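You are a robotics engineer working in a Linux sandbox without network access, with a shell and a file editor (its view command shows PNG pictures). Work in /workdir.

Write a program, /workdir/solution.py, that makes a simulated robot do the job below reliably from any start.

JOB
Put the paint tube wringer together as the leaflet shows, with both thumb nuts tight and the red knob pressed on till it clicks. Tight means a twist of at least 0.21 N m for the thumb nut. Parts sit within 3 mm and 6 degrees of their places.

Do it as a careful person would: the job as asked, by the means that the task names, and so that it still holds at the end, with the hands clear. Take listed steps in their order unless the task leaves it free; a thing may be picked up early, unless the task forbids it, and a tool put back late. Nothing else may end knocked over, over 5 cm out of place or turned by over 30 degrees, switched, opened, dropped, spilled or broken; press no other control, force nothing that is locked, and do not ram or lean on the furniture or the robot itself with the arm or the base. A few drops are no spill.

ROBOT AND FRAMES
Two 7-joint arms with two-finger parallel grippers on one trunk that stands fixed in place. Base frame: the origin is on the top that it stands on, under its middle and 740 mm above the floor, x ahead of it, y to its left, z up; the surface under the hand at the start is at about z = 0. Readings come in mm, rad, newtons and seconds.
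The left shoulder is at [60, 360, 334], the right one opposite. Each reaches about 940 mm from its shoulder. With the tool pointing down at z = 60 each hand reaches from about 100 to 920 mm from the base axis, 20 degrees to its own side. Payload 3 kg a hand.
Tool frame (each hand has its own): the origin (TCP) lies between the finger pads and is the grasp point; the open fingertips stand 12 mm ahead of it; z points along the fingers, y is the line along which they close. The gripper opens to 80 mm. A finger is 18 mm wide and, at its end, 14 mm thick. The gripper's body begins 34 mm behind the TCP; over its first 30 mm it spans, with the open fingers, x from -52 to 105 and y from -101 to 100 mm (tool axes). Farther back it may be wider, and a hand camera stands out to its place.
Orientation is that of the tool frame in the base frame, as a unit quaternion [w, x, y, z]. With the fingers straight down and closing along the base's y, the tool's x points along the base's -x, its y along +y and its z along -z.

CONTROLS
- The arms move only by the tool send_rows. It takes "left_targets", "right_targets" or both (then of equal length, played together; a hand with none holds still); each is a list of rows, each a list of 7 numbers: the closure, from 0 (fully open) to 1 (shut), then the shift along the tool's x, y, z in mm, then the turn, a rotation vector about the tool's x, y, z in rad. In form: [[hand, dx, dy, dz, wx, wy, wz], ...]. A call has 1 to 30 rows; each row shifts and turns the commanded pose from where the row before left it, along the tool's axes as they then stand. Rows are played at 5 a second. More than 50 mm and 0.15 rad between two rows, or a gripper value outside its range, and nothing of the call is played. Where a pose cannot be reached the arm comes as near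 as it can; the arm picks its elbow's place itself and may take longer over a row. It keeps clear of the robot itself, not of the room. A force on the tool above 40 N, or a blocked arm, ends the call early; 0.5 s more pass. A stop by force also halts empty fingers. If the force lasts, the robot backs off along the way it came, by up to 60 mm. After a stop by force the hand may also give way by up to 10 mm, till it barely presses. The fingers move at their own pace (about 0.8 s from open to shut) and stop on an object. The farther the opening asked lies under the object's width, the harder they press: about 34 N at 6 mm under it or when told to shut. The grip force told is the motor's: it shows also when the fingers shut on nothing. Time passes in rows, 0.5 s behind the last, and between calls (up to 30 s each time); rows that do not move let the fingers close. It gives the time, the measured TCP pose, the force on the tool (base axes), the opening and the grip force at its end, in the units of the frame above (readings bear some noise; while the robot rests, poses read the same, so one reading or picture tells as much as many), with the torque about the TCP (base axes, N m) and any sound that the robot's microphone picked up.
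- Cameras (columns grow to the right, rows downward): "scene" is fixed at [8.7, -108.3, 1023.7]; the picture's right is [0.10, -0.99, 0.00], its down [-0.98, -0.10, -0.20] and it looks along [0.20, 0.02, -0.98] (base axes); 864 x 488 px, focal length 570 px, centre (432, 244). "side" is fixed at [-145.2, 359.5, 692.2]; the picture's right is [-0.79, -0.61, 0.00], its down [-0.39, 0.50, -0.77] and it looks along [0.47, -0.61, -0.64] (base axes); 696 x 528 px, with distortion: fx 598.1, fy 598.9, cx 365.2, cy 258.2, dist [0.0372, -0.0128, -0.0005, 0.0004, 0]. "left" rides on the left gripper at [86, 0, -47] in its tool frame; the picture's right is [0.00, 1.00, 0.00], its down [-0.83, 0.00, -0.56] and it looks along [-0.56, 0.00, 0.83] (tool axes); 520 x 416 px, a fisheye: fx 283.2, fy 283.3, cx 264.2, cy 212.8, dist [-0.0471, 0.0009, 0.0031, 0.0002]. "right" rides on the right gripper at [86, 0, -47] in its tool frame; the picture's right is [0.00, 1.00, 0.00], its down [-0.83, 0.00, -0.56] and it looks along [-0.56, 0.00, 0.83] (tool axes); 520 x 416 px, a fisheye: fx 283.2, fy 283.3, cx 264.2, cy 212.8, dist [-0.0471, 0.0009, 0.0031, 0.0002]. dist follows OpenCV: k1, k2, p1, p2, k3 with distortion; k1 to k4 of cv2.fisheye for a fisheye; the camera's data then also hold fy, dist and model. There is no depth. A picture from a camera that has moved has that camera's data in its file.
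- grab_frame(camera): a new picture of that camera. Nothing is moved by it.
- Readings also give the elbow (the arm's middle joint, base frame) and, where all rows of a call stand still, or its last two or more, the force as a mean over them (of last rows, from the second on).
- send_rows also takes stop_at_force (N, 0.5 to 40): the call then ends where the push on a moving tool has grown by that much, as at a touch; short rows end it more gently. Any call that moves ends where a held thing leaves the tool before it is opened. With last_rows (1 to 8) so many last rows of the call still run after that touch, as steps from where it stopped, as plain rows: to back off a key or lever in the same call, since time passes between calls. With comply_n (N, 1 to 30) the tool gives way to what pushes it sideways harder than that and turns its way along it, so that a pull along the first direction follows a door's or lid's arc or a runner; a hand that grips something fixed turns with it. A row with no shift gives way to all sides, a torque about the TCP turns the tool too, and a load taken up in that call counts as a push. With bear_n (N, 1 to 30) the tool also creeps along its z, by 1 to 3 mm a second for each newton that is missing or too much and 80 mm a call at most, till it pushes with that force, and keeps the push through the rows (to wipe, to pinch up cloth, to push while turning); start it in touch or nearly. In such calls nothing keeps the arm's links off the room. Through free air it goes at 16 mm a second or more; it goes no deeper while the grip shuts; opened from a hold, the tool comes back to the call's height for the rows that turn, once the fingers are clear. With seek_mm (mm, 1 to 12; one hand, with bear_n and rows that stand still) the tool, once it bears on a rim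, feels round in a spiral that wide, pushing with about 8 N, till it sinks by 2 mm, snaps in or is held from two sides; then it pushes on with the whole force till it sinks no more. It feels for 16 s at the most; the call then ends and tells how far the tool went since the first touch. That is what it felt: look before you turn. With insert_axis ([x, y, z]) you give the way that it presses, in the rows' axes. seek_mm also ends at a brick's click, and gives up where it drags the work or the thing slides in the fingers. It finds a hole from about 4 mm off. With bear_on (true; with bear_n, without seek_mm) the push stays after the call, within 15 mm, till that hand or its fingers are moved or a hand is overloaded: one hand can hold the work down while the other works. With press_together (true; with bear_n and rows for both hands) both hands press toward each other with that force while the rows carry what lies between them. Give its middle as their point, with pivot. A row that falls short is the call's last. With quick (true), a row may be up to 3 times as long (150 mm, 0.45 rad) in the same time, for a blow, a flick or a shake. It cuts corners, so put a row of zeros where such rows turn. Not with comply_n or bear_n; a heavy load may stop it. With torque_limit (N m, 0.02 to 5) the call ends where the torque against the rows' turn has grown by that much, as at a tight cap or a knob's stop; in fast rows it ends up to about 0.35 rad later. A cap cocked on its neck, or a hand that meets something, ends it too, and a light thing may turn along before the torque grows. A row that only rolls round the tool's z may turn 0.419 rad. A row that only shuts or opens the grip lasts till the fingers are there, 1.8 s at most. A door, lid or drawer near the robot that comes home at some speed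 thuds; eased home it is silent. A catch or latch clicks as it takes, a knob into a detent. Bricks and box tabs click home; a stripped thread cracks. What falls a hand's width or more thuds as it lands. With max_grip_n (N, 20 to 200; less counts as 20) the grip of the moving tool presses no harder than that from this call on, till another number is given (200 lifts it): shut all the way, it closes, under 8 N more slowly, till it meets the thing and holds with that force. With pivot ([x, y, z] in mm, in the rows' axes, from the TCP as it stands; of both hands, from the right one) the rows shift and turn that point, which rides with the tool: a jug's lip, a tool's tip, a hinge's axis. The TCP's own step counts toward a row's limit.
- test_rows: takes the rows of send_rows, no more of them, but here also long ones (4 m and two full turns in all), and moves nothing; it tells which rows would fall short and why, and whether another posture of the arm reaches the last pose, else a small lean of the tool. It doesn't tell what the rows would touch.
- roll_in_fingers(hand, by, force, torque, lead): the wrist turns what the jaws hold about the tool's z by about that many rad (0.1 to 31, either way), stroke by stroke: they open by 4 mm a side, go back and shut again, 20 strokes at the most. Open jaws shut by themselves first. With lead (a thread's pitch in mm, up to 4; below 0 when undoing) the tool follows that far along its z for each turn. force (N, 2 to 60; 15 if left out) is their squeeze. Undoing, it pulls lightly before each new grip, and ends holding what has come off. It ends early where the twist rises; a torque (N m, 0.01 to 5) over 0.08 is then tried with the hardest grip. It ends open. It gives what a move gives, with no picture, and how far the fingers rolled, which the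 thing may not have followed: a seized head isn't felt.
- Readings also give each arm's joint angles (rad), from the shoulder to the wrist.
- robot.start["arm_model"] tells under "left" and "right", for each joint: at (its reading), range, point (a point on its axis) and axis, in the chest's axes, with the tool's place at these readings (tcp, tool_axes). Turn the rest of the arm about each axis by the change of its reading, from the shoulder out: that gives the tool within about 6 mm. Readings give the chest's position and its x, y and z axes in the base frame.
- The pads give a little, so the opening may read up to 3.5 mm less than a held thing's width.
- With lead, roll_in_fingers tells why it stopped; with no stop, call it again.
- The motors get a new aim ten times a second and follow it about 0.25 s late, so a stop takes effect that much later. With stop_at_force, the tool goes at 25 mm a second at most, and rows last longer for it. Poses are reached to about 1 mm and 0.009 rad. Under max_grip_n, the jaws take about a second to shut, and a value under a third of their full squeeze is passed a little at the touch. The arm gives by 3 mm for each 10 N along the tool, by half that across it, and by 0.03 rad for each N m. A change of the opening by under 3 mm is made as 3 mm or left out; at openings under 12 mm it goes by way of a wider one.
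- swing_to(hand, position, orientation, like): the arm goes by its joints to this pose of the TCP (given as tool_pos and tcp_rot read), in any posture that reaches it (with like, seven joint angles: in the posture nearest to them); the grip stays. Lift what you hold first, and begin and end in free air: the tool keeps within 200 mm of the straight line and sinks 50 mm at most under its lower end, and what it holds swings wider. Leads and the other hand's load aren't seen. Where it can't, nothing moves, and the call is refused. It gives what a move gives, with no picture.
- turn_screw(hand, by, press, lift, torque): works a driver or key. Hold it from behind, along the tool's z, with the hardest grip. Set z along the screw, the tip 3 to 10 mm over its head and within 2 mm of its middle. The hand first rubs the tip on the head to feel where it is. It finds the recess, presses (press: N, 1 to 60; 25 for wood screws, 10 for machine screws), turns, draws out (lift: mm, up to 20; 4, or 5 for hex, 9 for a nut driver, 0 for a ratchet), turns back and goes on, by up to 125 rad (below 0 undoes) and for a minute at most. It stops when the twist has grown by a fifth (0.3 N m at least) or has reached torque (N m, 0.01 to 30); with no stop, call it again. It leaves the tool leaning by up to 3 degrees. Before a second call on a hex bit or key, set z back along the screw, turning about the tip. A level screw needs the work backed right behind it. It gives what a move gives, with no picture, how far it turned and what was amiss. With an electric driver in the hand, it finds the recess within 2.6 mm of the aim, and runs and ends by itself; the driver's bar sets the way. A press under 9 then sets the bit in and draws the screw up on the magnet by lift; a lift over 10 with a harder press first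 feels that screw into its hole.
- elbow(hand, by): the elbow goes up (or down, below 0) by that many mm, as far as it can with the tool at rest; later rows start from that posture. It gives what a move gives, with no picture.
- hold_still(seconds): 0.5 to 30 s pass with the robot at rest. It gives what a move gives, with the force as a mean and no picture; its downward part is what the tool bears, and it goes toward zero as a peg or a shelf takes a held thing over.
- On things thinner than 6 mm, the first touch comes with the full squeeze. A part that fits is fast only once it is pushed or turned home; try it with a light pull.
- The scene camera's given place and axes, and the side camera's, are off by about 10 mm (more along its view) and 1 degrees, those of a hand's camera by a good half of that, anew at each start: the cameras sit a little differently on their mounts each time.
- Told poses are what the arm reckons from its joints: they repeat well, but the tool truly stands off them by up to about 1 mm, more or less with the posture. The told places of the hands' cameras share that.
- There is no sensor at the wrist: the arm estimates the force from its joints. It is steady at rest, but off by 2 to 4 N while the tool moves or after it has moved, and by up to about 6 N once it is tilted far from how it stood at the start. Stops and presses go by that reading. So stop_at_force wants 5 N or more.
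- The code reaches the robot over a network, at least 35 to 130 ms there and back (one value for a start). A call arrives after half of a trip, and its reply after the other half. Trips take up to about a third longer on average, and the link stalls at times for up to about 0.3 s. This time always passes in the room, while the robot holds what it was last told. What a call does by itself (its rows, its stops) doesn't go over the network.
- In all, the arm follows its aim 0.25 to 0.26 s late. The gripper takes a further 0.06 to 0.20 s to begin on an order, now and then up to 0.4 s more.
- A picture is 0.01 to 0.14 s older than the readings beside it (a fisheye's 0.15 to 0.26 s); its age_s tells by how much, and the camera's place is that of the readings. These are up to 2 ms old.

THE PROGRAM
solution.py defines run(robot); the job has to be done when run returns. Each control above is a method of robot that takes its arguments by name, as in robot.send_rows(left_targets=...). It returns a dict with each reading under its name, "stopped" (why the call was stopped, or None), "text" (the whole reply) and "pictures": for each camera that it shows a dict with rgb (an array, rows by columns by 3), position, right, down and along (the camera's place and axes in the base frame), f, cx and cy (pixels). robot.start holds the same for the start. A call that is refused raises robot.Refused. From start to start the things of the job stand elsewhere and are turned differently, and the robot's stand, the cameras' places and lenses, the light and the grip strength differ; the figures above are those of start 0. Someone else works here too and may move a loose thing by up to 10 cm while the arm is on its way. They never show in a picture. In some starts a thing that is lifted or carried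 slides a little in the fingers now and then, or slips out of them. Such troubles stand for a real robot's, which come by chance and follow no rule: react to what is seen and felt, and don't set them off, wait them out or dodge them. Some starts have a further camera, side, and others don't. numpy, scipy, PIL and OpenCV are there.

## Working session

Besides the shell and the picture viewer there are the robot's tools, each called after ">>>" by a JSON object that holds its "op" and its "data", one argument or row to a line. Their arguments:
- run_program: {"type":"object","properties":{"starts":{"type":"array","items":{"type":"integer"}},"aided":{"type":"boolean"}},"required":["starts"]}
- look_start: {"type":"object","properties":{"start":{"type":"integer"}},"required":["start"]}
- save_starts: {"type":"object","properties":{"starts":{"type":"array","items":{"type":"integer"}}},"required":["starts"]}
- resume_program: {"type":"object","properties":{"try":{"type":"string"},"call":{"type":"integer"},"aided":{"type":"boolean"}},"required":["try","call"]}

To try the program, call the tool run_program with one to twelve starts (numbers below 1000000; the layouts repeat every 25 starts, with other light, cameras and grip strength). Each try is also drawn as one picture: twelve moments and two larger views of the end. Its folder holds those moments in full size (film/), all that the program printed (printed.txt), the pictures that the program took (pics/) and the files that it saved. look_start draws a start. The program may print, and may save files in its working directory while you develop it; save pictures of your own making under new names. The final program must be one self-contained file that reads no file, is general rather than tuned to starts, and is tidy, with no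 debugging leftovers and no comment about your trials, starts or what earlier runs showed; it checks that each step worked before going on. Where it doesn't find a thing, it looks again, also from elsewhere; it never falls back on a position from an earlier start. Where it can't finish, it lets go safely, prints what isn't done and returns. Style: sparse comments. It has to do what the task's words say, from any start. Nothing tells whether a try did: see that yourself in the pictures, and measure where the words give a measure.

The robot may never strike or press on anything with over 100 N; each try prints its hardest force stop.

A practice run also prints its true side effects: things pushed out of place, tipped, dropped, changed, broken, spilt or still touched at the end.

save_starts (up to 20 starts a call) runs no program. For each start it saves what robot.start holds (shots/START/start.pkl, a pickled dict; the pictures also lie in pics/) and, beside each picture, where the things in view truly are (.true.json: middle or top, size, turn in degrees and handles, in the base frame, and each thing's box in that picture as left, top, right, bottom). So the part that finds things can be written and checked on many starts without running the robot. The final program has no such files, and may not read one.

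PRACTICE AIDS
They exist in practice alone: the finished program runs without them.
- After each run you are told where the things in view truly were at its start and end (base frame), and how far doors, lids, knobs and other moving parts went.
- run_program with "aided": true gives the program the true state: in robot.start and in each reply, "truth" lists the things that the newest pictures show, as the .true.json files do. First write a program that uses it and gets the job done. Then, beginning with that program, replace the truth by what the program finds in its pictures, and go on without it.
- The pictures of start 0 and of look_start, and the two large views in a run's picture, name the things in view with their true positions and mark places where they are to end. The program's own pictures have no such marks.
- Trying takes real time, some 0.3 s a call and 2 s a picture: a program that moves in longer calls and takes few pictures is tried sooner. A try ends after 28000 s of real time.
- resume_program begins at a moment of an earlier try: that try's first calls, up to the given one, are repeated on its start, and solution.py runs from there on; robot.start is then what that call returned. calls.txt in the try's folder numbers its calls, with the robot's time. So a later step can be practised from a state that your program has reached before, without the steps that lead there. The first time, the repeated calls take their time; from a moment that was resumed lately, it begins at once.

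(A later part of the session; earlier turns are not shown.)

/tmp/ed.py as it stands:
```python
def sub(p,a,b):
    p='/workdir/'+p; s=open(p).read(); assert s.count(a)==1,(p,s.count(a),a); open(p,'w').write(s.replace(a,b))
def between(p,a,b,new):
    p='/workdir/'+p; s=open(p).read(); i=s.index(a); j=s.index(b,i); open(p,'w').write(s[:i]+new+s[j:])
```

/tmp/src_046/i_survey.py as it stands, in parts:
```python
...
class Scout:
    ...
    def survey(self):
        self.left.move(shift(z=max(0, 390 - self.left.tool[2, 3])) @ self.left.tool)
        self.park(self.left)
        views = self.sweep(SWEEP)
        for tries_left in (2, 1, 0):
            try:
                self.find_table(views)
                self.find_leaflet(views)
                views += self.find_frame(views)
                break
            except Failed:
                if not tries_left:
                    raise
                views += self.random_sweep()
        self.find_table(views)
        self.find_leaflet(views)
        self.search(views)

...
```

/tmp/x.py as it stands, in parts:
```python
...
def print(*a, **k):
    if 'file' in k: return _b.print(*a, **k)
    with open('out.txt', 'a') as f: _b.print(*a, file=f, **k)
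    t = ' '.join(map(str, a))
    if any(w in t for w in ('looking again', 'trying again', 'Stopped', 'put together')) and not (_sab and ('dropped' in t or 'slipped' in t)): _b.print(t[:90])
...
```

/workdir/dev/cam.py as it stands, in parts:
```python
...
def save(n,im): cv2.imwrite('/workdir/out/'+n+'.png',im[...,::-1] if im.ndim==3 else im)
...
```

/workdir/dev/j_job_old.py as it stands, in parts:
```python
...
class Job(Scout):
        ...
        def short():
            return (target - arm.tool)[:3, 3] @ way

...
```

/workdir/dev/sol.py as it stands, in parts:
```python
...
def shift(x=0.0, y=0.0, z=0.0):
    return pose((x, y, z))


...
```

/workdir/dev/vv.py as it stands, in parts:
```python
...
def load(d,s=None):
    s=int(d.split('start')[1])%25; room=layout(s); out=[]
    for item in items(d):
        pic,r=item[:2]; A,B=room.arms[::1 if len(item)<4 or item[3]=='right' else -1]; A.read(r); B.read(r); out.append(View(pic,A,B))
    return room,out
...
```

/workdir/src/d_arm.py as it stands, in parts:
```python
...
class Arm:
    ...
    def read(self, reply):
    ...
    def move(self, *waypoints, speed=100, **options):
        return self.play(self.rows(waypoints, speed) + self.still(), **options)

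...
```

```bash
cd /workdir; head -14 runs/052_start71/log.txt | cut -c1-700; grep -n "class Room" -A95 src/h_plan.py; grep -n "LEAFLET" -A4 src/f_kinds.py
```

```text
1 send_rows {'left_targets': [[0.0, 0.0, 0.0, -11.699999999999989, 0.0, 0.0, 0.0], [0.0, 0.0, 0.0, 0.0, 0.0, 0.0, 0.0]]} 
    clock: 1.0 | left_tool_pos: [552.2, -21.9, 389.9] | left_tcp_rot: [0.0, 0.0, 1.0, 0.0] | left_wrist_force: [-0.2, -0.8, -0.6] | left_moment: [0.16, 0.13, 0.02] | left_gripper_width: 80.0 | left_finger_force: 0.0 | left_joint angles: [0.567, 0.201, 0.103, 1.66, -0.021, 1.283, 0.674] | left_elbow: [176.0, 276.0, 627.1] | left joints allow a turn about the tool's z of: [4.363, -1.396]
2 swing_to ation': [0.001540117361148803, -0.1750797334674835, 0.9844591365841335, 0.013598653002815674], 'like': [-0.05413727660962031, -0.2671046505404349, 0.0426787938147365, 2.0846154063331395, -0.016505120605871774, 1.3252513910994619, 0.3431300000000015]} 
    clock: 3.7 | left_tool_pos: [536.7, 367.1, 439.8] | left_tcp_rot: [0.003, -0.174, 0.985, 0.016] | left_wrist_force: [-1.5, 0.2, -0.8] | left_moment: [0.21, -0.02, -0.04] | left_gripper_width: 80.0 | left_finger_force: 0.1 | left_joint angles: [-0.044, -0.267, 0.037, 2.086, -0.023, 1.323, 0.347] | left_elbow: [56.2, 357.0, 661.0]
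3 swing_to .119911196558, 420.0], 'orientation': [0.0, -0.3420201433256687, 0.9396926207859084, 0.0], 'like': [-0.6752745532192406, -0.7352093010808698, -0.017642412370526994, 2.5092308126662792, -0.012010241211743544, 1.3675027821989238, 0.012260000000003046]} 
    clock: 6.3 | left_tool_pos: [313.2, 571.3, 420.2] | left_tcp_rot: [0.002, -0.342, 0.94, 0.001] | left_wrist_force: [-0.7, 0.4, -1.5] | left_moment: [0.15, 0.06, -0.02] | left_gripper_width: 80.0 | left_finger_force: 0.0 | left_joint angles: [-0.681, -0.738, -0.012, 2.512, -0.009, 1.365, 0.01] | left_elbow: [-58.1, 264.9, 623.2]
4 swing_to entation': [-0.03575083998841474, 0.9345448862875816, 0.3401465211943726, 0.09822462559470484], 'like': [-0.9240421333138009, -0.7789255767396561, -0.06074101852277547, 2.8339686934587056, 0.18521039593870325, 1.1123141291426233, 1.3922600000000047]} 
    clock: 9.0 | right_tool_pos: [252.4, -589.6, 304.6] | right_tcp_rot: [-0.036, 0.935, 0.339, 0.099] | right_wrist_force: [0.5, 0.9, 0.7] | right_moment: [0.02, 0.14, 0.09] | right_gripper_width: 80.0 | right_finger_force: 0.2 | right_joint angles: [-0.916, -0.78, -0.07, 2.836, 0.182, 1.112, 1.398] | right_elbow: [-43.9, -233.9, 617.0]
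5 hold_still {'seconds': 0.5} 
    clock: 10.2 | right_tool_pos: [252.9, -589.6, 304.6] | right_tcp_rot: [-0.037, 0.934, 0.34, 0.099] | right_wrist_force: [0.5, 0.9, 0.6] | right_mean force: [0.49, 0.92, 0.64] | right_moment: [0.01, 0.15, 0.08] | right_gripper_width: 80.0 | right_finger_force: 0.1 | right_joint angles: [-0.916, -0.778, -0.068, 2.834, 0.18, 1.112, 1.396] | right_elbow: [-43.9, -233.9, 617.0]
6 grab_frame {'camera': 'right'} 
    taken
7 swing_to 'orientation': [-0.07391278520356673, 0.7032331762534042, 0.7032331762534042, 0.07391278520356671], 'like': [-0.5436404536153323, -0.8338499394938301, 0.4011720754182151, 2.8076130966144617, 0.5268295130166072, 1.2363239359802343, 1.092260000000004]} 
    clock: 11.9 | right_tool_pos: [360.6, -359.9, 304.8] | right_tcp_rot: [-0.073, 0.703, 0.703, 0.074] | right_wrist_force: [-0.7, 0.4, 0.0] | right_moment: [-0.03, 0.08, 0.15] | right_gripper_width: 80.0 | right_finger_force: 0.1 | right_joint angles: [-0.522, -0.827, 0.384, 2.808, 0.511, 1.227, 1.107] | right_elbow: [-81.1, -243.0, 604.2]
19:class Room:
20-    def __init__(self, arms):
21-        self.arms = arms
22-        self.parts, self.clutter = [], Boxes()
23-        self.surveyed = False
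24-        self.frame = self.leaflet = self.cradle = self.chock = None
25-        self.span = (-80.0, 740.0, min(-760.0, arms[0].tool[1, 3] - 140), 200.0)
26-
27-    def other(self, arm):
28-        return next(other for other in self.arms if other is not arm)
29-
30-    def field(self):
31-        return np.add(self.span, (30, -30, 15, 0))
32-
33-    def loose(self):
34-        return [part for part in self.parts if not part.mounted]
35-
36-    def ledges(self):
37-        """Raised places on which a fallen part can come to lie: (height, middle)."""
38-        base = carry(self.frame, FRAME_SHAPE.middle)[:2]
39-        return ([(8.4, base)] + [(TOP + 8, base) for part in self.parts if part.kind is BRIDGE and part.mounted]
40-                + [(6, cradle[:2, 3]) for cradle in [self.cradle] if cradle is not None])
41-
42-    def fixtures(self):
43-        boxes = MAST_BOXES + FOOT_BOXES.at(pose(self.arms[0].chain.foot)) + FOOT_BOXES.at(pose(self.arms[1].chain.foot))
44-        return boxes if self.leaflet is None else boxes + LEAFLET_BOXES.at(self.leaflet)
45-
46-    def things(self, without=None, frame=True, holders=True):
47-        """Boxes round all that stands on the table."""
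48-        boxes = self.fixtures()
49-        for place, fixture, wanted in ((self.frame, FRAME_BOXES, frame), (self.cradle, CRADLE_BOXES, holders),
50-                                       (self.chock, CHOCK_BOXES, holders)):
51-            if wanted and place is not None:
52-                boxes += fixture.at(place)
53-        for part in self.parts:
54-            if part is not without and all(part is not arm.held for arm in self.arms):
55-                boxes += part.kind.boxes.at(part.place, 0 if part.mounted else 0.5)
56-        return boxes
57-
58-    def obstacles(self, without=None):
59-        """The things, the table, and all that has not been looked at."""
60-        _, far, right, left = self.span
61-        boxes = self.things(without) + Boxes(
62-            (-900, 1500, -2000, 1500, -100, -3), (-900, -200, -2000, 1500, 0, 1500),
63-            (far, 1500, -2000, 1500, 0, 1500), (-900, 1500, -2000, right, 0, 1500),
64-            (150, far, left, 1500, 0, 50), (380, far, left, 1500, 0, 270))
65-        if self.leaflet is None:
66-            boxes += Boxes((500, far, right, left, 0, 270), (380, 500, right, left, 0, 200))
67-        if not self.surveyed:
68-            boxes += Boxes((0, 500, right, left, 0, 115 if self.frame is None else 55))
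69-        return boxes
70-
71-    def space(self, arm, opening=None, without=None):
72-        hand = HAND_BODY + finger_boxes(arm.width if opening is None else opening)
73-        if arm.held and opening is None:
74-            hand += arm.held.kind.boxes.at(arm.in_hand)
75-        return Space(arm, self.other(arm), self.obstacles(without), hand)
76-
77-    def free_spots(self, part):
78-        """Open places on the table, on the way from the part to the frame: (cost, place)."""
79-        back, far, right, left = self.span
80-        xs, ys = np.arange(max(back + 100, 100), far - 100, 25), np.arange(right + 120, left - 60, 25)
81-        points = np.array(list(product(xs, ys, [0])))
82-        things = self.things(part) + self.clutter
83-        room = ball_gaps(points[None], part.kind.shape.radius, things.poses, things.halves)[0].min(1)
84-        high = ball_gaps(points[None] + (0, 0, 110), 50, things.poses, things.halves)[0].min(1)
85-        reach = np.min([np.linalg.norm(points - arm.chain.foot, axis=1) for arm in self.arms], 0)
86-        costs = (sum(np.linalg.norm(points - place[:3, 3], axis=1) for place in (part.place, self.frame)) / 250
87-                 + np.maximum(50 - room, 0) / 10 + np.maximum(70 - high, 0) / 20 + np.maximum(290 - reach, 0) / 30)
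88-        costs[room < 15] = np.inf
89-        spots = []
90-        while len(spots) < 6 and np.isfinite(costs.min()):
91-            spots.append((costs.min(), pose(points[costs.argmin()])))
92-            costs[np.linalg.norm(points - points[costs.argmin()], axis=1) < 100] = np.inf
93-        return spots
94-
95-
96-def feasible(space, moves, count=1, least=1.0):
97-    """The cheapest few of the moves that the hand has room for and the arm can follow."""
98-    moves = [move for move, gap in zip(moves, space.hand_gap(np.array([move.path[-1] for move in moves])))
99-             if gap > least] if moves else []
100-    if not moves:
101-        return []
102-    poses = [sampled(move.path, 18) for move in moves]
103-    poses = [np.r_[line, [stand_off(line[-1], line[-2:][0]) @ line[-1]]] for line in poses]
104-    ends = np.cumsum([len(line) for line in poses])
105-    for move, gaps in zip(moves, np.split(space.hand_gap(np.concatenate(poses)), ends[:-1])):
106-        move.cost += squeeze(gaps.min()) if gaps.min() > least else np.inf
107-    found, refused = [], []
108-    for move in cheapest(moves):
109-        if not np.isfinite(move.cost) or len(found) >= count and move.cost > found[count - 1].cost - 1.5:
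110-            break
111-        goal = move.path[-1]
112-        if any(np.abs(goal - tool)[:3, :3].max() < 0.08 and apart(goal, tool)[0] < 10 for tool in refused):
113-            continue
114-        q, costs = space.ways(move.path)
```

>>> {"op": "save_starts", "data": {
  "starts": [71,96,121,146,171,196,221,246,271,296,321,346,371,396,421,446,471,496,521,546]
}}

```text
shots/71: start.pkl, pics/000_scene.true.json, pics/000_right.true.json, pics/000_left.true.json, pics/000_side.true.json
shots/96: start.pkl, pics/000_scene.true.json, pics/000_right.true.json, pics/000_left.true.json, pics/000_side.true.json
shots/121: start.pkl, pics/000_scene.true.json, pics/000_right.true.json, pics/000_left.true.json, pics/000_side.true.json
shots/146: start.pkl, pics/000_scene.true.json, pics/000_right.true.json, pics/000_left.true.json, pics/000_side.true.json
shots/171: start.pkl, pics/000_scene.true.json, pics/000_right.true.json, pics/000_left.true.json, pics/000_side.true.json
shots/196: start.pkl, pics/000_scene.true.json, pics/000_right.true.json, pics/000_left.true.json, pics/000_side.true.json
shots/221: start.pkl, pics/000_scene.true.json, pics/000_right.true.json, pics/000_left.true.json, pics/000_side.true.json
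shots/246: start.pkl, pics/000_scene.true.json, pics/000_right.true.json, pics/000_left.true.json, pics/000_side.true.json
shots/271: start.pkl, pics/000_scene.true.json, pics/000_right.true.json, pics/000_left.true.json, pics/000_side.true.json
shots/296: start.pkl, pics/000_scene.true.json, pics/000_right.true.json, pics/000_left.true.json, pics/000_side.true.json
shots/321: start.pkl, pics/000_scene.true.json, pics/000_right.true.json, pics/000_left.true.json, pics/000_side.true.json
shots/346: start.pkl, pics/000_scene.true.json, pics/000_right.true.json, pics/000_left.true.json, pics/000_side.true.json
shots/371: start.pkl, pics/000_scene.true.json, pics/000_right.true.json, pics/000_left.true.json, pics/000_side.true.json
shots/396: start.pkl, pics/000_scene.true.json, pics/000_right.true.json, pics/000_left.true.json, pics/000_side.true.json
shots/421: start.pkl, pics/000_scene.true.json, pics/000_right.true.json, pics/000_left.true.json, pics/000_side.true.json
shots/446: start.pkl, pics/000_scene.true.json, pics/000_right.true.json, pics/000_left.true.json, pics/000_side.true.json
shots/471: start.pkl, pics/000_scene.true.json, pics/000_right.true.json, pics/000_left.true.json, pics/000_side.true.json
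shots/496: start.pkl, pics/000_scene.true.json, pics/000_right.true.json, pics/000_left.true.json, pics/000_side.true.json
shots/521: start.pkl, pics/000_scene.true.json, pics/000_right.true.json, pics/000_left.true.json, pics/000_side.true.json
shots/546: start.pkl, pics/000_scene.true.json, pics/000_right.true.json, pics/000_left.true.json, pics/000_side.true.json
```

```bash
cd /workdir; python3 - <<'EOF'
import pickle, glob, json, numpy as np
rows=[]
for d in glob.glob('shots/*/start.pkl'):
    n=int(d.split('/')[1]); s=pickle.load(open(d,'rb'))
    leaf=None
    for f in glob.glob(f'shots/{n}/pics/*.true.json'):
        t=json.load(open(f)); t=t if isinstance(t,list) else t.get('things',t)
        for o in t:
            if 'leaflet' in o.get('name',''): leaf=o
    rows.append((n%25,n,s['right_tool_pos'],s['left_tool_pos'],leaf and (leaf.get('middle'),leaf.get('size'),leaf.get('turn',leaf.get('turn_deg')))))
for r in sorted(rows): print(*r)
EOF
grep -n "LEAFLET" -B1 -A5 src/*.py | sed -n 1,60p
```

```text
0 0 [373.0, -478.3, 336.4] [614.6, -12.1, 319.2] (None, [420.0, 193.0, 265.0], None)
1 1 [358.8, -383.6, 370.5] [556.1, -65.7, 336.5] (None, [420.0, 193.0, 265.0], None)
2 2 [339.7, -466.3, 336.5] [592.0, -36.9, 355.3] (None, [420.0, 193.0, 265.0], None)
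3 3 [432.2, -542.5, 296.2] [573.1, -103.7, 361.3] (None, [420.0, 193.0, 265.0], None)
4 4 [69.2, -779.6, 344.0] [481.2, -61.8, 390.2] None
5 5 [440.2, -525.3, 334.6] [484.4, -24.9, 311.7] (None, [420.0, 193.0, 265.0], None)
6 6 [370.6, -511.6, 388.1] [554.6, -76.0, 291.6] (None, [420.0, 193.0, 265.0], None)
7 7 [449.5, -499.0, 313.9] [570.9, -21.2, 330.0] (None, [420.0, 193.0, 265.0], None)
8 8 [400.8, -493.3, 353.7] [539.8, -108.7, 297.4] (None, [420.0, 193.0, 265.0], None)
9 9 [326.3, -437.4, 356.9] [479.3, -74.8, 378.8] (None, [420.0, 193.0, 265.0], None)
10 10 [424.6, -552.0, 324.5] [605.2, -3.2, 336.9] (None, [420.0, 193.0, 265.0], None)
11 11 [68.8, -779.6, 385.0] [608.7, -14.7, 299.9] (None, [420.0, 193.0, 265.0], None)
12 12 [385.2, -454.7, 377.8] [531.3, -66.2, 375.4] (None, [420.0, 193.0, 265.0], None)
13 13 [454.9, -514.8, 356.2] [543.3, -4.2, 326.8] (None, [420.0, 193.0, 265.0], None)
14 14 [398.9, -570.3, 289.5] [583.4, -22.0, 332.3] (None, [420.0, 193.0, 265.0], None)
15 15 [366.9, -563.0, 305.0] [635.7, -62.2, 303.9] (None, [420.0, 193.0, 265.0], None)
16 16 [457.9, -491.7, 313.0] [573.4, -46.2, 292.6] (None, [420.0, 193.0, 265.0], None)
17 17 [304.4, -445.4, 382.4] [548.5, -6.5, 319.2] (None, [420.0, 193.0, 265.0], None)
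18 18 [435.7, -472.4, 329.2] [511.7, -66.9, 368.0] (None, [420.0, 193.0, 265.0], None)
19 19 [389.3, -447.8, 312.8] [516.1, -9.2, 315.7] (None, [420.0, 193.0, 265.0], None)
20 20 [68.7, -779.6, 343.0] [526.4, -92.5, 361.5] (None, [420.0, 193.0, 265.0], None)
21 21 [573.1, -360.1, 328.4] [561.5, -17.0, 328.6] (None, [420.0, 193.0, 265.0], None)
21 71 [573.2, -360.4, 241.1] [552.4, -22.1, 378.3] (None, [420.0, 193.0, 265.0], None)
21 96 [573.4, -359.9, 300.9] [526.2, -78.5, 300.4] (None, [420.0, 193.0, 265.0], None)
21 121 [573.2, -359.9, 289.3] [605.8, -43.6, 289.5] (None, [420.0, 193.0, 265.0], None)
21 146 [573.0, -360.1, 360.8] [539.5, -63.0, 361.3] (None, [420.0, 193.0, 265.0], None)
21 171 [573.0, -360.1, 319.4] [554.5, -76.3, 319.4] (None, [420.0, 193.0, 265.0], None)
21 196 [573.3, -359.9, 338.8] [537.0, -50.3, 339.0] (None, [420.0, 193.0, 265.0], None)
21 221 [573.6, -359.3, 241.0] [477.0, -89.4, 377.7] (None, [420.0, 193.0, 265.0], None)
21 246 [572.6, -359.9, 241.2] [483.9, -34.4, 395.1] (None, [420.0, 193.0, 265.0], None)
21 271 [572.7, -360.4, 336.8] [578.3, -36.6, 337.7] (None, [420.0, 193.0, 265.0], None)
21 296 [573.2, -360.1, 240.9] [534.3, -96.5, 389.4] (None, [420.0, 193.0, 265.0], None)
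21 321 [572.9, -360.0, 297.9] [485.2, -7.6, 298.8] (None, [420.0, 193.0, 265.0], None)
21 346 [573.0, -359.9, 303.9] [530.3, -19.8, 304.3] (None, [420.0, 193.0, 265.0], None)
21 371 [573.8, -360.3, 241.4] [511.9, -72.1, 376.2] (None, [420.0, 193.0, 265.0], None)
21 396 [572.9, -360.2, 355.9] [484.6, -15.9, 356.7] (None, [420.0, 193.0, 265.0], None)
21 421 [573.2, -360.1, 240.4] [559.8, -92.7, 388.5] (None, [420.0, 193.0, 265.0], None)
21 446 [573.0, -359.9, 290.5] [569.7, -100.5, 290.4] (None, [420.0, 193.0, 265.0], None)
21 471 [573.0, -360.3, 328.1] [550.6, -101.1, 327.7] (None, [420.0, 193.0, 265.0], None)
21 496 [573.2, -360.3, 240.9] [477.1, -87.8, 387.3] (None, [420.0, 193.0, 265.0], None)
21 521 [573.2, -360.2, 295.1] [622.9, -72.9, 295.3] (None, [420.0, 193.0, 265.0], None)
21 546 [573.1, -359.3, 317.4] [558.1, -45.7, 318.4] (None, [420.0, 193.0, 265.0], None)
22 22 [398.6, -473.3, 355.3] [554.3, -77.0, 323.4] (None, [420.0, 193.0, 265.0], None)
23 23 [69.0, -779.8, 395.6] [529.8, -12.5, 332.0] (None, [420.0, 193.0, 265.0], None)
24 24 [69.4, -779.7, 394.9] [521.4, -6.3, 368.0] (None, [420.0, 193.0, 265.0], None)
src/e_shapes.py-132-CHOCK_BOXES = Boxes((-30, 30, -16, 44, -29, -24), (-30, 30, -16, -12.5, -29, -13), (-30, 30, 0.5, 13, -29, -5))
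src/e_shapes.py:133:LEAFLET_SHAPE = Shape([Piece([(0, 0), (2, 0), (162, 265), (160, 265)], -210, 210, True)], 8, 'grey')
src/e_shapes.py:134:LEAFLET_BOXES = (Boxes((0, 8, -212, 212, 0, 312)).at(spin(EY, 31))
src/e_shapes.py-135-                 + Boxes((20, 200, -212, 212, 0, 30), (90, 200, -212, 212, 0, 150)))
src/e_shapes.py-136-FOOT_BOXES = Boxes((-156, 8, -96, 96, 0, 16), (-135, 0, -68, 68, 0, 100), (0, 66, -45, 45, 0, 140),
src/e_shapes.py-137-                   (-55, 45, -62, 62, 0, 140))
src/e_shapes.py-138-MAST_BOXES = Boxes((-48, 48, -48, 48, 0, 40), (-110, 66, -32, 32, 40, 85), (-30, 30, -25, 25, 0, 1200))
src/e_shapes.py-139-
--
src/h_plan.py-43-        boxes = MAST_BOXES + FOOT_BOXES.at(pose(self.arms[0].chain.foot)) + FOOT_BOXES.at(pose(self.arms[1].chain.foot))
src/h_plan.py:44:        return boxes if self.leaflet is None else boxes + LEAFLET_BOXES.at(self.leaflet)
src/h_plan.py-45-
src/h_plan.py-46-    def things(self, without=None, frame=True, holders=True):
src/h_plan.py-47-        """Boxes round all that stands on the table."""
src/h_plan.py-48-        boxes = self.fixtures()
src/h_plan.py-49-        for place, fixture, wanted in ((self.frame, FRAME_BOXES, frame), (self.cradle, CRADLE_BOXES, holders),
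--
src/i_survey.py-120-        if found:
src/i_survey.py:121:            place, score = judge(LEAFLET_SHAPE, found[0], views, Boxes(), (15, 30, 1, 0.3, 2, 5), 20)
src/i_survey.py-122-            print('leaflet', round(score, 2), place[:2, 3].round(), round(heading(place)))  # dbg
src/i_survey.py-123-            room.leaflet = place if score > 0.25 else None
src/i_survey.py-124-
src/i_survey.py-125-    def find_frame(self, views):
src/i_survey.py-126-        room = self.room
```

```bash
cd /workdir; ls runs/052_start71/film; python3 - <<'EOF'
from PIL import Image
import glob
ims=[Image.open(f'shots/71/pics/000_{c}.png').convert('RGB') for c in ('scene','side','right')]
W=sum(i.width for i in ims); H=max(i.height for i in ims)
o=Image.new('RGB',(W,H)); x=0
for i in ims: o.paste(i,(x,0)); x+=i.width
o.save('/tmp/s71.png')
EOF
```

```text
00_0s.png
01_12s.png
02_25s.png
03_31s.png
04_44s.png
05_56s.png
06_70s.png
07_86s.png
08_99s.png
09_104s.png
10_117s.png
11_136s.png
```

View /tmp/s71.png

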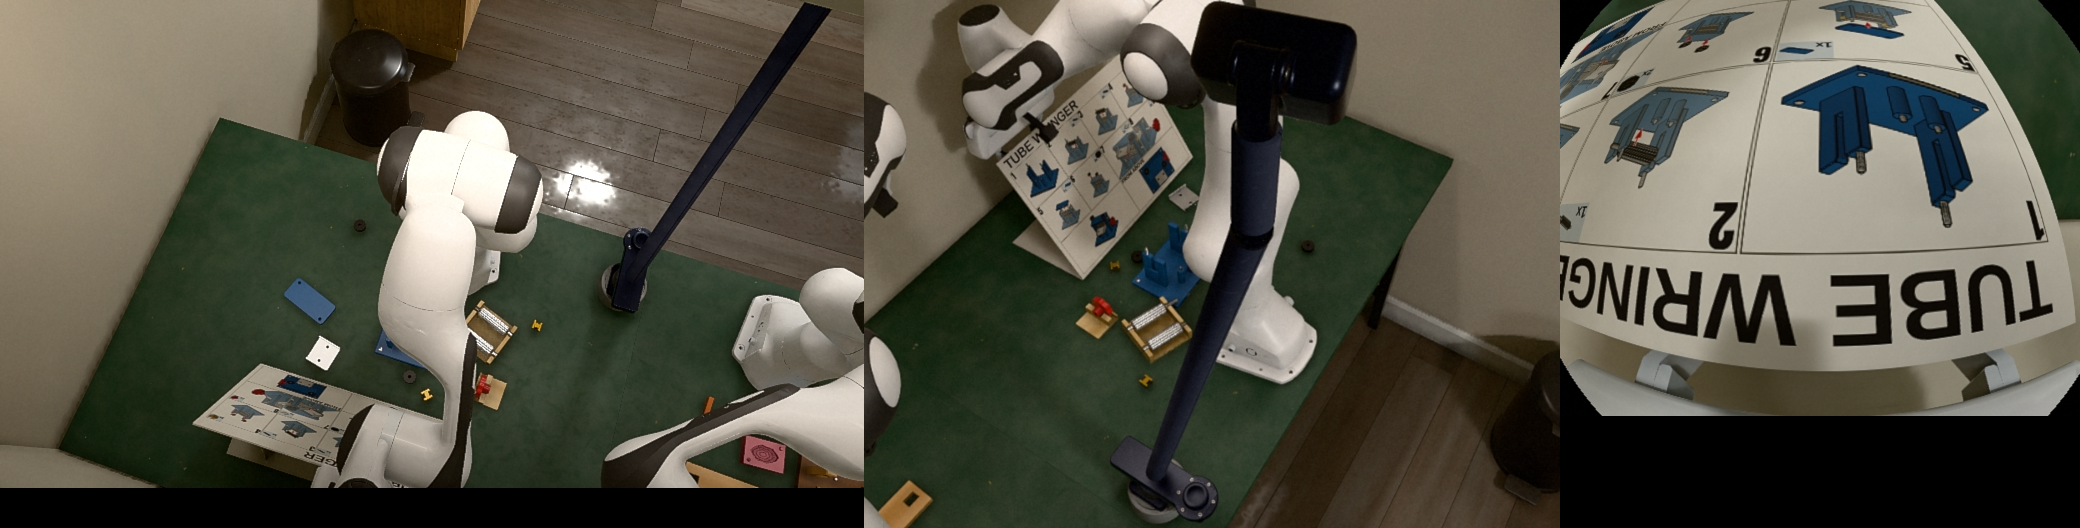

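>>> {"op": "save_starts", "data": {
  "starts": [5000,5001,5002,5003,5004,5005,5006,5007,5008,5009,5010,5011,5012,5013,5014,5015,5016,5017,5018,5019]
}}

```text
shots/5000: start.pkl, pics/000_scene.true.json, pics/000_right.true.json, pics/000_left.true.json, pics/000_side.true.json
shots/5001: start.pkl, pics/000_scene.true.json, pics/000_right.true.json, pics/000_left.true.json, pics/000_side.true.json
shots/5002: start.pkl, pics/000_scene.true.json, pics/000_right.true.json, pics/000_left.true.json, pics/000_side.true.json
shots/5003: start.pkl, pics/000_scene.true.json, pics/000_right.true.json, pics/000_left.true.json, pics/000_side.true.json
shots/5004: start.pkl, pics/000_scene.true.json, pics/000_right.true.json, pics/000_left.true.json, pics/000_side.true.json
shots/5005: start.pkl, pics/000_scene.true.json, pics/000_right.true.json, pics/000_left.true.json, pics/000_side.true.json
shots/5006: start.pkl, pics/000_scene.true.json, pics/000_right.true.json, pics/000_left.true.json, pics/000_side.true.json
shots/5007: start.pkl, pics/000_scene.true.json, pics/000_right.true.json, pics/000_left.true.json, pics/000_side.true.json
shots/5008: start.pkl, pics/000_scene.true.json, pics/000_right.true.json, pics/000_left.true.json, pics/000_side.true.json
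shots/5009: start.pkl, pics/000_scene.true.json, pics/000_right.true.json, pics/000_left.true.json, pics/000_side.true.json
shots/5010: start.pkl, pics/000_scene.true.json, pics/000_right.true.json, pics/000_left.true.json, pics/000_side.true.json
shots/5011: start.pkl, pics/000_scene.true.json, pics/000_right.true.json, pics/000_left.true.json, pics/000_side.true.json
shots/5012: start.pkl, pics/000_scene.true.json, pics/000_right.true.json, pics/000_left.true.json, pics/000_side.true.json
shots/5013: start.pkl, pics/000_scene.true.json, pics/000_right.true.json, pics/000_left.true.json, pics/000_side.true.json
shots/5014: start.pkl, pics/000_scene.true.json, pics/000_right.true.json, pics/000_left.true.json, pics/000_side.true.json
shots/5015: start.pkl, pics/000_scene.true.json, pics/000_right.true.json, pics/000_left.true.json, pics/000_side.true.json
shots/5016: start.pkl, pics/000_scene.true.json, pics/000_right.true.json, pics/000_left.true.json, pics/000_side.true.json
shots/5017: start.pkl, pics/000_scene.true.json, pics/000_right.true.json, pics/000_left.true.json, pics/000_side.true.json
shots/5018: start.pkl, pics/000_scene.true.json, pics/000_right.true.json, pics/000_left.true.json, pics/000_side.true.json
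shots/5019: start.pkl, pics/000_scene.true.json, pics/000_right.true.json, pics/000_left.true.json, pics/000_side.true.json
```

>>> {"op": "save_starts", "data": {
  "starts": [5020,5022,5023,5024,5025,5026,5027,5028,5029,5030,5031,5032,5033,5034,5035,5036,5037,5038,5039,5040]
}}

```text
shots/5020: start.pkl, pics/000_scene.true.json, pics/000_right.true.json, pics/000_left.true.json, pics/000_side.true.json
shots/5022: start.pkl, pics/000_scene.true.json, pics/000_right.true.json, pics/000_left.true.json, pics/000_side.true.json
shots/5023: start.pkl, pics/000_scene.true.json, pics/000_right.true.json, pics/000_left.true.json, pics/000_side.true.json
shots/5024: start.pkl, pics/000_scene.true.json, pics/000_right.true.json, pics/000_left.true.json, pics/000_side.true.json
shots/5025: start.pkl, pics/000_scene.true.json, pics/000_right.true.json, pics/000_left.true.json, pics/000_side.true.json
shots/5026: start.pkl, pics/000_scene.true.json, pics/000_right.true.json, pics/000_left.true.json, pics/000_side.true.json
shots/5027: start.pkl, pics/000_scene.true.json, pics/000_right.true.json, pics/000_left.true.json, pics/000_side.true.json
shots/5028: start.pkl, pics/000_scene.true.json, pics/000_right.true.json, pics/000_left.true.json, pics/000_side.true.json
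shots/5029: start.pkl, pics/000_scene.true.json, pics/000_right.true.json, pics/000_left.true.json, pics/000_side.true.json
shots/5030: start.pkl, pics/000_scene.true.json, pics/000_right.true.json, pics/000_left.true.json, pics/000_side.true.json
shots/5031: start.pkl, pics/000_scene.true.json, pics/000_right.true.json, pics/000_left.true.json, pics/000_side.true.json
shots/5032: start.pkl, pics/000_scene.true.json, pics/000_right.true.json, pics/000_left.true.json, pics/000_side.true.json
shots/5033: start.pkl, pics/000_scene.true.json, pics/000_right.true.json, pics/000_left.true.json, pics/000_side.true.json
shots/5034: start.pkl, pics/000_scene.true.json, pics/000_right.true.json, pics/000_left.true.json, pics/000_side.true.json
shots/5035: start.pkl, pics/000_scene.true.json, pics/000_right.true.json, pics/000_left.true.json, pics/000_side.true.json
shots/5036: start.pkl, pics/000_scene.true.json, pics/000_right.true.json, pics/000_left.true.json, pics/000_side.true.json
shots/5037: start.pkl, pics/000_scene.true.json, pics/000_right.true.json, pics/000_left.true.json, pics/000_side.true.json
shots/5038: start.pkl, pics/000_scene.true.json, pics/000_right.true.json, pics/000_left.true.json, pics/000_side.true.json
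shots/5039: start.pkl, pics/000_scene.true.json, pics/000_right.true.json, pics/000_left.true.json, pics/000_side.true.json
shots/5040: start.pkl, pics/000_scene.true.json, pics/000_right.true.json, pics/000_left.true.json, pics/000_side.true.json
```

>>> {"op": "save_starts", "data": {
  "starts": [5041,5042,5043,5044,5045,5047,5048,5049,5050,5051,5052,5053,5054,5055,5056,5057,5058,5059,5060,5061]
}}

```text
shots/5041: start.pkl, pics/000_scene.true.json, pics/000_right.true.json, pics/000_left.true.json, pics/000_side.true.json
shots/5042: start.pkl, pics/000_scene.true.json, pics/000_right.true.json, pics/000_left.true.json, pics/000_side.true.json
shots/5043: start.pkl, pics/000_scene.true.json, pics/000_right.true.json, pics/000_left.true.json, pics/000_side.true.json
shots/5044: start.pkl, pics/000_scene.true.json, pics/000_right.true.json, pics/000_left.true.json, pics/000_side.true.json
shots/5045: start.pkl, pics/000_scene.true.json, pics/000_right.true.json, pics/000_left.true.json, pics/000_side.true.json
shots/5047: start.pkl, pics/000_scene.true.json, pics/000_right.true.json, pics/000_left.true.json, pics/000_side.true.json
shots/5048: start.pkl, pics/000_scene.true.json, pics/000_right.true.json, pics/000_left.true.json, pics/000_side.true.json
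shots/5049: start.pkl, pics/000_scene.true.json, pics/000_right.true.json, pics/000_left.true.json, pics/000_side.true.json
shots/5050: start.pkl, pics/000_scene.true.json, pics/000_right.true.json, pics/000_left.true.json, pics/000_side.true.json
shots/5051: start.pkl, pics/000_scene.true.json, pics/000_right.true.json, pics/000_left.true.json, pics/000_side.true.json
shots/5052: start.pkl, pics/000_scene.true.json, pics/000_right.true.json, pics/000_left.true.json, pics/000_side.true.json
shots/5053: start.pkl, pics/000_scene.true.json, pics/000_right.true.json, pics/000_left.true.json, pics/000_side.true.json
shots/5054: start.pkl, pics/000_scene.true.json, pics/000_right.true.json, pics/000_left.true.json, pics/000_side.true.json
shots/5055: start.pkl, pics/000_scene.true.json, pics/000_right.true.json, pics/000_left.true.json, pics/000_side.true.json
shots/5056: start.pkl, pics/000_scene.true.json, pics/000_right.true.json, pics/000_left.true.json, pics/000_side.true.json
shots/5057: start.pkl, pics/000_scene.true.json, pics/000_right.true.json, pics/000_left.true.json, pics/000_side.true.json
shots/5058: start.pkl, pics/000_scene.true.json, pics/000_right.true.json, pics/000_left.true.json, pics/000_side.true.json
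shots/5059: start.pkl, pics/000_scene.true.json, pics/000_right.true.json, pics/000_left.true.json, pics/000_side.true.json
shots/5060: start.pkl, pics/000_scene.true.json, pics/000_right.true.json, pics/000_left.true.json, pics/000_side.true.json
shots/5061: start.pkl, pics/000_scene.true.json, pics/000_right.true.json, pics/000_left.true.json, pics/000_side.true.json
```

>>> {"op": "save_starts", "data": {
  "starts": [5062,5063,5064,5065,5066,5067,5068,5069,5070,5072,5073,5074,5075,5076,5077,5078,5079,5080,5081,5082]
}}

```text
shots/5062: start.pkl, pics/000_scene.true.json, pics/000_right.true.json, pics/000_left.true.json, pics/000_side.true.json
shots/5063: start.pkl, pics/000_scene.true.json, pics/000_right.true.json, pics/000_left.true.json, pics/000_side.true.json
shots/5064: start.pkl, pics/000_scene.true.json, pics/000_right.true.json, pics/000_left.true.json, pics/000_side.true.json
shots/5065: start.pkl, pics/000_scene.true.json, pics/000_right.true.json, pics/000_left.true.json, pics/000_side.true.json
shots/5066: start.pkl, pics/000_scene.true.json, pics/000_right.true.json, pics/000_left.true.json, pics/000_side.true.json
shots/5067: start.pkl, pics/000_scene.true.json, pics/000_right.true.json, pics/000_left.true.json, pics/000_side.true.json
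shots/5068: start.pkl, pics/000_scene.true.json, pics/000_right.true.json, pics/000_left.true.json, pics/000_side.true.json
shots/5069: start.pkl, pics/000_scene.true.json, pics/000_right.true.json, pics/000_left.true.json, pics/000_side.true.json
shots/5070: start.pkl, pics/000_scene.true.json, pics/000_right.true.json, pics/000_left.true.json, pics/000_side.true.json
shots/5072: start.pkl, pics/000_scene.true.json, pics/000_right.true.json, pics/000_left.true.json, pics/000_side.true.json
shots/5073: start.pkl, pics/000_scene.true.json, pics/000_right.true.json, pics/000_left.true.json, pics/000_side.true.json
shots/5074: start.pkl, pics/000_scene.true.json, pics/000_right.true.json, pics/000_left.true.json, pics/000_side.true.json
shots/5075: start.pkl, pics/000_scene.true.json, pics/000_right.true.json, pics/000_left.true.json, pics/000_side.true.json
shots/5076: start.pkl, pics/000_scene.true.json, pics/000_right.true.json, pics/000_left.true.json, pics/000_side.true.json
shots/5077: start.pkl, pics/000_scene.true.json, pics/000_right.true.json, pics/000_left.true.json, pics/000_side.true.json
shots/5078: start.pkl, pics/000_scene.true.json, pics/000_right.true.json, pics/000_left.true.json, pics/000_side.true.json
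shots/5079: start.pkl, pics/000_scene.true.json, pics/000_right.true.json, pics/000_left.true.json, pics/000_side.true.json
shots/5080: start.pkl, pics/000_scene.true.json, pics/000_right.true.json, pics/000_left.true.json, pics/000_side.true.json
shots/5081: start.pkl, pics/000_scene.true.json, pics/000_right.true.json, pics/000_left.true.json, pics/000_side.true.json
shots/5082: start.pkl, pics/000_scene.true.json, pics/000_right.true.json, pics/000_left.true.json, pics/000_side.true.json
```

>>> {"op": "save_starts", "data": {
  "starts": [5083,5084,5085,5086,5087,5088,5089,5090,5091,5092,5093,5094,5095,5097,5098,5099,5104,5111,5120,5123]
}}

```text
shots/5083: start.pkl, pics/000_scene.true.json, pics/000_right.true.json, pics/000_left.true.json, pics/000_side.true.json
shots/5084: start.pkl, pics/000_scene.true.json, pics/000_right.true.json, pics/000_left.true.json, pics/000_side.true.json
shots/5085: start.pkl, pics/000_scene.true.json, pics/000_right.true.json, pics/000_left.true.json, pics/000_side.true.json
shots/5086: start.pkl, pics/000_scene.true.json, pics/000_right.true.json, pics/000_left.true.json, pics/000_side.true.json
shots/5087: start.pkl, pics/000_scene.true.json, pics/000_right.true.json, pics/000_left.true.json, pics/000_side.true.json
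shots/5088: start.pkl, pics/000_scene.true.json, pics/000_right.true.json, pics/000_left.true.json, pics/000_side.true.json
shots/5089: start.pkl, pics/000_scene.true.json, pics/000_right.true.json, pics/000_left.true.json, pics/000_side.true.json
shots/5090: start.pkl, pics/000_scene.true.json, pics/000_right.true.json, pics/000_left.true.json, pics/000_side.true.json
shots/5091: start.pkl, pics/000_scene.true.json, pics/000_right.true.json, pics/000_left.true.json, pics/000_side.true.json
shots/5092: start.pkl, pics/000_scene.true.json, pics/000_right.true.json, pics/000_left.true.json, pics/000_side.true.json
shots/5093: start.pkl, pics/000_scene.true.json, pics/000_right.true.json, pics/000_left.true.json, pics/000_side.true.json
shots/5094: start.pkl, pics/000_scene.true.json, pics/000_right.true.json, pics/000_left.true.json, pics/000_side.true.json
shots/5095: start.pkl, pics/000_scene.true.json, pics/000_right.true.json, pics/000_left.true.json, pics/000_side.true.json
shots/5097: start.pkl, pics/000_scene.true.json, pics/000_right.true.json, pics/000_left.true.json, pics/000_side.true.json
shots/5098: start.pkl, pics/000_scene.true.json, pics/000_right.true.json, pics/000_left.true.json, pics/000_side.true.json
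shots/5099: start.pkl, pics/000_scene.true.json, pics/000_right.true.json, pics/000_left.true.json, pics/000_side.true.json
shots/5104: start.pkl, pics/000_scene.true.json, pics/000_right.true.json, pics/000_left.true.json, pics/000_side.true.json
shots/5111: start.pkl, pics/000_scene.true.json, pics/000_right.true.json, pics/000_left.true.json, pics/000_side.true.json
shots/5120: start.pkl, pics/000_scene.true.json, pics/000_right.true.json, pics/000_left.true.json, pics/000_side.true.json
shots/5123: start.pkl, pics/000_scene.true.json, pics/000_right.true.json, pics/000_left.true.json, pics/000_side.true.json
```

```bash
cd /workdir; python3 - <<'EOF'
import pickle, glob, json, numpy as np, collections
by=collections.defaultdict(list)
for d in glob.glob('shots/*/start.pkl'):
    n=int(d.split('/')[1]); s=pickle.load(open(d,'rb'))
    by[n%25].append((n,s))
for k in sorted(by):
    R=np.array([s['right_tool_pos'] for n,s in by[k]]); L=np.array([s['left_tool_pos'] for n,s in by[k]])
    rots={tuple(np.round(np.abs(s[h+'_tcp_rot']),1)) for n,s in by[k] for h in('left','right')}
    print(k,len(R),'R',R.min(0).round(),R.max(0).round(),'L',L.min(0).round(),L.max(0).round(),rots, {tuple(np.round(s['chest position'])) for n,s in by[k]}, {round(s['right_gripper_width']) for n,s in by[k]})
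EOF
```

```text
0 5 R [ 373. -521.  291.] [ 489. -478.  386.] L [482. -52. 319.] [615.   4. 388.] {(np.float64(0.0), np.float64(0.0), np.float64(1.0), np.float64(0.0))} {(np.float64(-0.0), np.float64(0.0), np.float64(334.0))} {80}
1 5 R [  69. -780.  306.] [ 359. -384.  390.] L [480. -84. 289.] [624.  -6. 368.] {(np.float64(0.0), np.float64(0.0), np.float64(1.0), np.float64(0.0))} {(np.float64(0.0), np.float64(-0.0), np.float64(334.0))} {80}
2 5 R [ 327. -513.  308.] [ 438. -443.  336.] L [484. -59. 286.] [592. -17. 362.] {(np.float64(0.0), np.float64(0.0), np.float64(1.0), np.float64(0.0))} {(np.float64(-0.0), np.float64(0.0), np.float64(334.0))} {80}
3 5 R [ 315. -542.  296.] [ 432. -417.  396.] L [ 485. -104.  309.] [584. -28. 388.] {(np.float64(0.0), np.float64(0.0), np.float64(1.0), np.float64(0.0))} {(np.float64(0.0), np.float64(-0.0), np.float64(334.0))} {80}
4 6 R [  69. -780.  310.] [  70. -780.  396.] L [481. -62. 308.] [558. -18. 390.] {(np.float64(0.0), np.float64(0.0), np.float64(1.0), np.float64(0.0))} {(np.float64(-0.0), np.float64(0.0), np.float64(334.0))} {80}
5 5 R [  69. -780.  290.] [ 457. -487.  335.] L [484. -88. 312.] [556. -25. 378.] {(np.float64(0.0), np.float64(0.0), np.float64(1.0), np.float64(0.0))} {(np.float64(0.0), np.float64(-0.0), np.float64(334.0))} {80}
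6 5 R [  69. -780.  325.] [ 397. -441.  391.] L [ 477. -101.  292.] [594.  -7. 373.] {(np.float64(0.0), np.float64(0.0), np.float64(1.0), np.float64(0.0))} {(np.float64(0.0), np.float64(-0.0), np.float64(334.0))} {80}
7 5 R [ 345. -508.  314.] [ 456. -451.  367.] L [482. -74. 299.] [589.  16. 384.] {(np.float64(0.0), np.float64(0.0), np.float64(1.0), np.float64(0.0))} {(np.float64(0.0), np.float64(-0.0), np.float64(334.0))} {80}
8 5 R [ 192. -758.  316.] [ 401. -448.  396.] L [ 482. -109.  297.] [558. -42. 373.] {(np.float64(0.0), np.float64(0.0), np.float64(1.0), np.float64(0.0))} {(np.float64(-0.0), np.float64(0.0), np.float64(334.0))} {80}
9 5 R [  68. -780.  286.] [ 422. -422.  389.] L [ 479. -101.  290.] [596.  -4. 379.] {(np.float64(0.0), np.float64(0.0), np.float64(1.0), np.float64(0.0))} {(np.float64(0.0), np.float64(0.0), np.float64(334.0))} {80}
10 5 R [ 337. -552.  292.] [ 425. -424.  387.] L [482. -71. 302.] [623.  -3. 382.] {(np.float64(0.0), np.float64(0.0), np.float64(1.0), np.float64(0.0))} {(np.float64(0.0), np.float64(-0.0), np.float64(334.0))} {80}
11 6 R [  69. -780.  324.] [  69. -779.  396.] L [483. -98. 300.] [609. -10. 391.] {(np.float64(0.0), np.float64(0.0), np.float64(1.0), np.float64(0.0))} {(np.float64(0.0), np.float64(0.0), np.float64(334.0))} {80}
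12 5 R [  69. -780.  320.] [ 469. -399.  386.] L [530. -79. 286.] [591. -31. 392.] {(np.float64(0.0), np.float64(0.0), np.float64(1.0), np.float64(0.0))} {(np.float64(0.0), np.float64(-0.0), np.float64(334.0))} {80}
13 5 R [ 316. -534.  301.] [ 455. -408.  369.] L [481. -66. 302.] [652.  -4. 372.] {(np.float64(0.0), np.float64(0.0), np.float64(1.0), np.float64(0.0))} {(np.float64(-0.0), np.float64(0.0), np.float64(334.0))} {80}
14 5 R [ 326. -570.  290.] [ 399. -443.  380.] L [482. -56. 332.] [589.  -0. 388.] {(np.float64(0.0), np.float64(0.0), np.float64(1.0), np.float64(0.0))} {(np.float64(-0.0), np.float64(-0.0), np.float64(334.0))} {80}
15 5 R [ 342. -563.  305.] [ 440. -441.  395.] L [483. -62. 304.] [636. -18. 380.] {(np.float64(0.0), np.float64(0.0), np.float64(1.0), np.float64(0.0))} {(np.float64(-0.0), np.float64(0.0), np.float64(334.0))} {80}
16 5 R [ 335. -543.  313.] [ 458. -452.  394.] L [485. -67. 293.] [609. -11. 388.] {(np.float64(0.0), np.float64(0.0), np.float64(1.0), np.float64(0.0))} {(np.float64(0.0), np.float64(0.0), np.float64(334.0))} {80}
17 5 R [ 304. -540.  302.] [ 484. -445.  382.] L [481. -71. 309.] [558.  -6. 386.] {(np.float64(0.0), np.float64(0.0), np.float64(1.0), np.float64(0.0))} {(np.float64(-0.0), np.float64(-0.0), np.float64(334.0))} {80}
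18 5 R [ 355. -547.  314.] [ 436. -466.  393.] L [485. -96. 307.] [578. -20. 368.] {(np.float64(0.0), np.float64(0.0), np.float64(1.0), np.float64(0.0))} {(np.float64(-0.0), np.float64(0.0), np.float64(334.0))} {80}
19 5 R [ 299. -523.  294.] [ 426. -448.  356.] L [ 477. -100.  286.] [561.  -9. 386.] {(np.float64(0.0), np.float64(0.0), np.float64(1.0), np.float64(0.0))} {(np.float64(-0.0), np.float64(-0.0), np.float64(334.0))} {80}
20 6 R [  69. -780.  288.] [ 364. -407.  388.] L [ 482. -106.  289.] [608. -26. 370.] {(np.float64(0.0), np.float64(0.0), np.float64(1.0), np.float64(0.0))} {(np.float64(-0.0), np.float64(-0.0), np.float64(334.0))} {80}
21 21 R [ 573. -360.  240.] [ 574. -359.  361.] L [ 477. -101.  290.] [623.  -8. 395.] {(np.float64(0.0), np.float64(0.0), np.float64(1.0), np.float64(0.0))} {(np.float64(0.0), np.float64(-0.0), np.float64(334.0))} {80}
22 5 R [ 321. -562.  292.] [ 399. -473.  362.] L [ 485. -108.  314.] [558.  -6. 391.] {(np.float64(0.0), np.float64(0.0), np.float64(1.0), np.float64(0.0))} {(np.float64(0.0), np.float64(-0.0), np.float64(334.0))} {80}
23 6 R [  69. -780.  294.] [ 422. -462.  396.] L [ 484. -102.  306.] [620. -12. 372.] {(np.float64(0.0), np.float64(0.0), np.float64(1.0), np.float64(0.0))} {(np.float64(0.0), np.float64(-0.0), np.float64(334.0))} {80}
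24 5 R [  69. -780.  301.] [  70. -779.  395.] L [ 477. -102.  309.] [538.  -6. 377.] {(np.float64(0.0), np.float64(0.0), np.float64(1.0), np.float64(0.0))} {(np.float64(-0.0), np.float64(0.0), np.float64(334.0))} {80}
```

```bash
cd /workdir; python3 - <<'EOF'
import sys; sys.path.insert(0,'/tmp')
from ed import *
sub('src/i_survey.py', """        self.left.move(shift(z=max(0, 390 - self.left.tool[2, 3])) @ self.left.tool)
""", """        # Straight up first, since the fingers may be behind something tall.
        for arm, height in ((self.right, 345), (self.left, 390)):
            arm.move(shift(z=max(0, height - arm.tool[2, 3])) @ arm.tool)
""")
EOF
dev/res.sh
cat > dev/sum.py <<'EOF'
"""sum.py RUN: troubles of a run, short."""
import sys, glob, re
for d in sorted(glob.glob(f'/workdir/runs/{sys.argv[1]}_start*')):
    t = open(d + '/printed.txt').read().strip().replace('\n', ' | ')
    print(d.split('_')[-1], t[:400])
EOF
rm -rf shots/5[01]*/pics/*.png; df -h /workdir | tail -1; du -sh runs
```

```text
/dev/vda        252G   12G   70G  15% /
9.3G	runs
```

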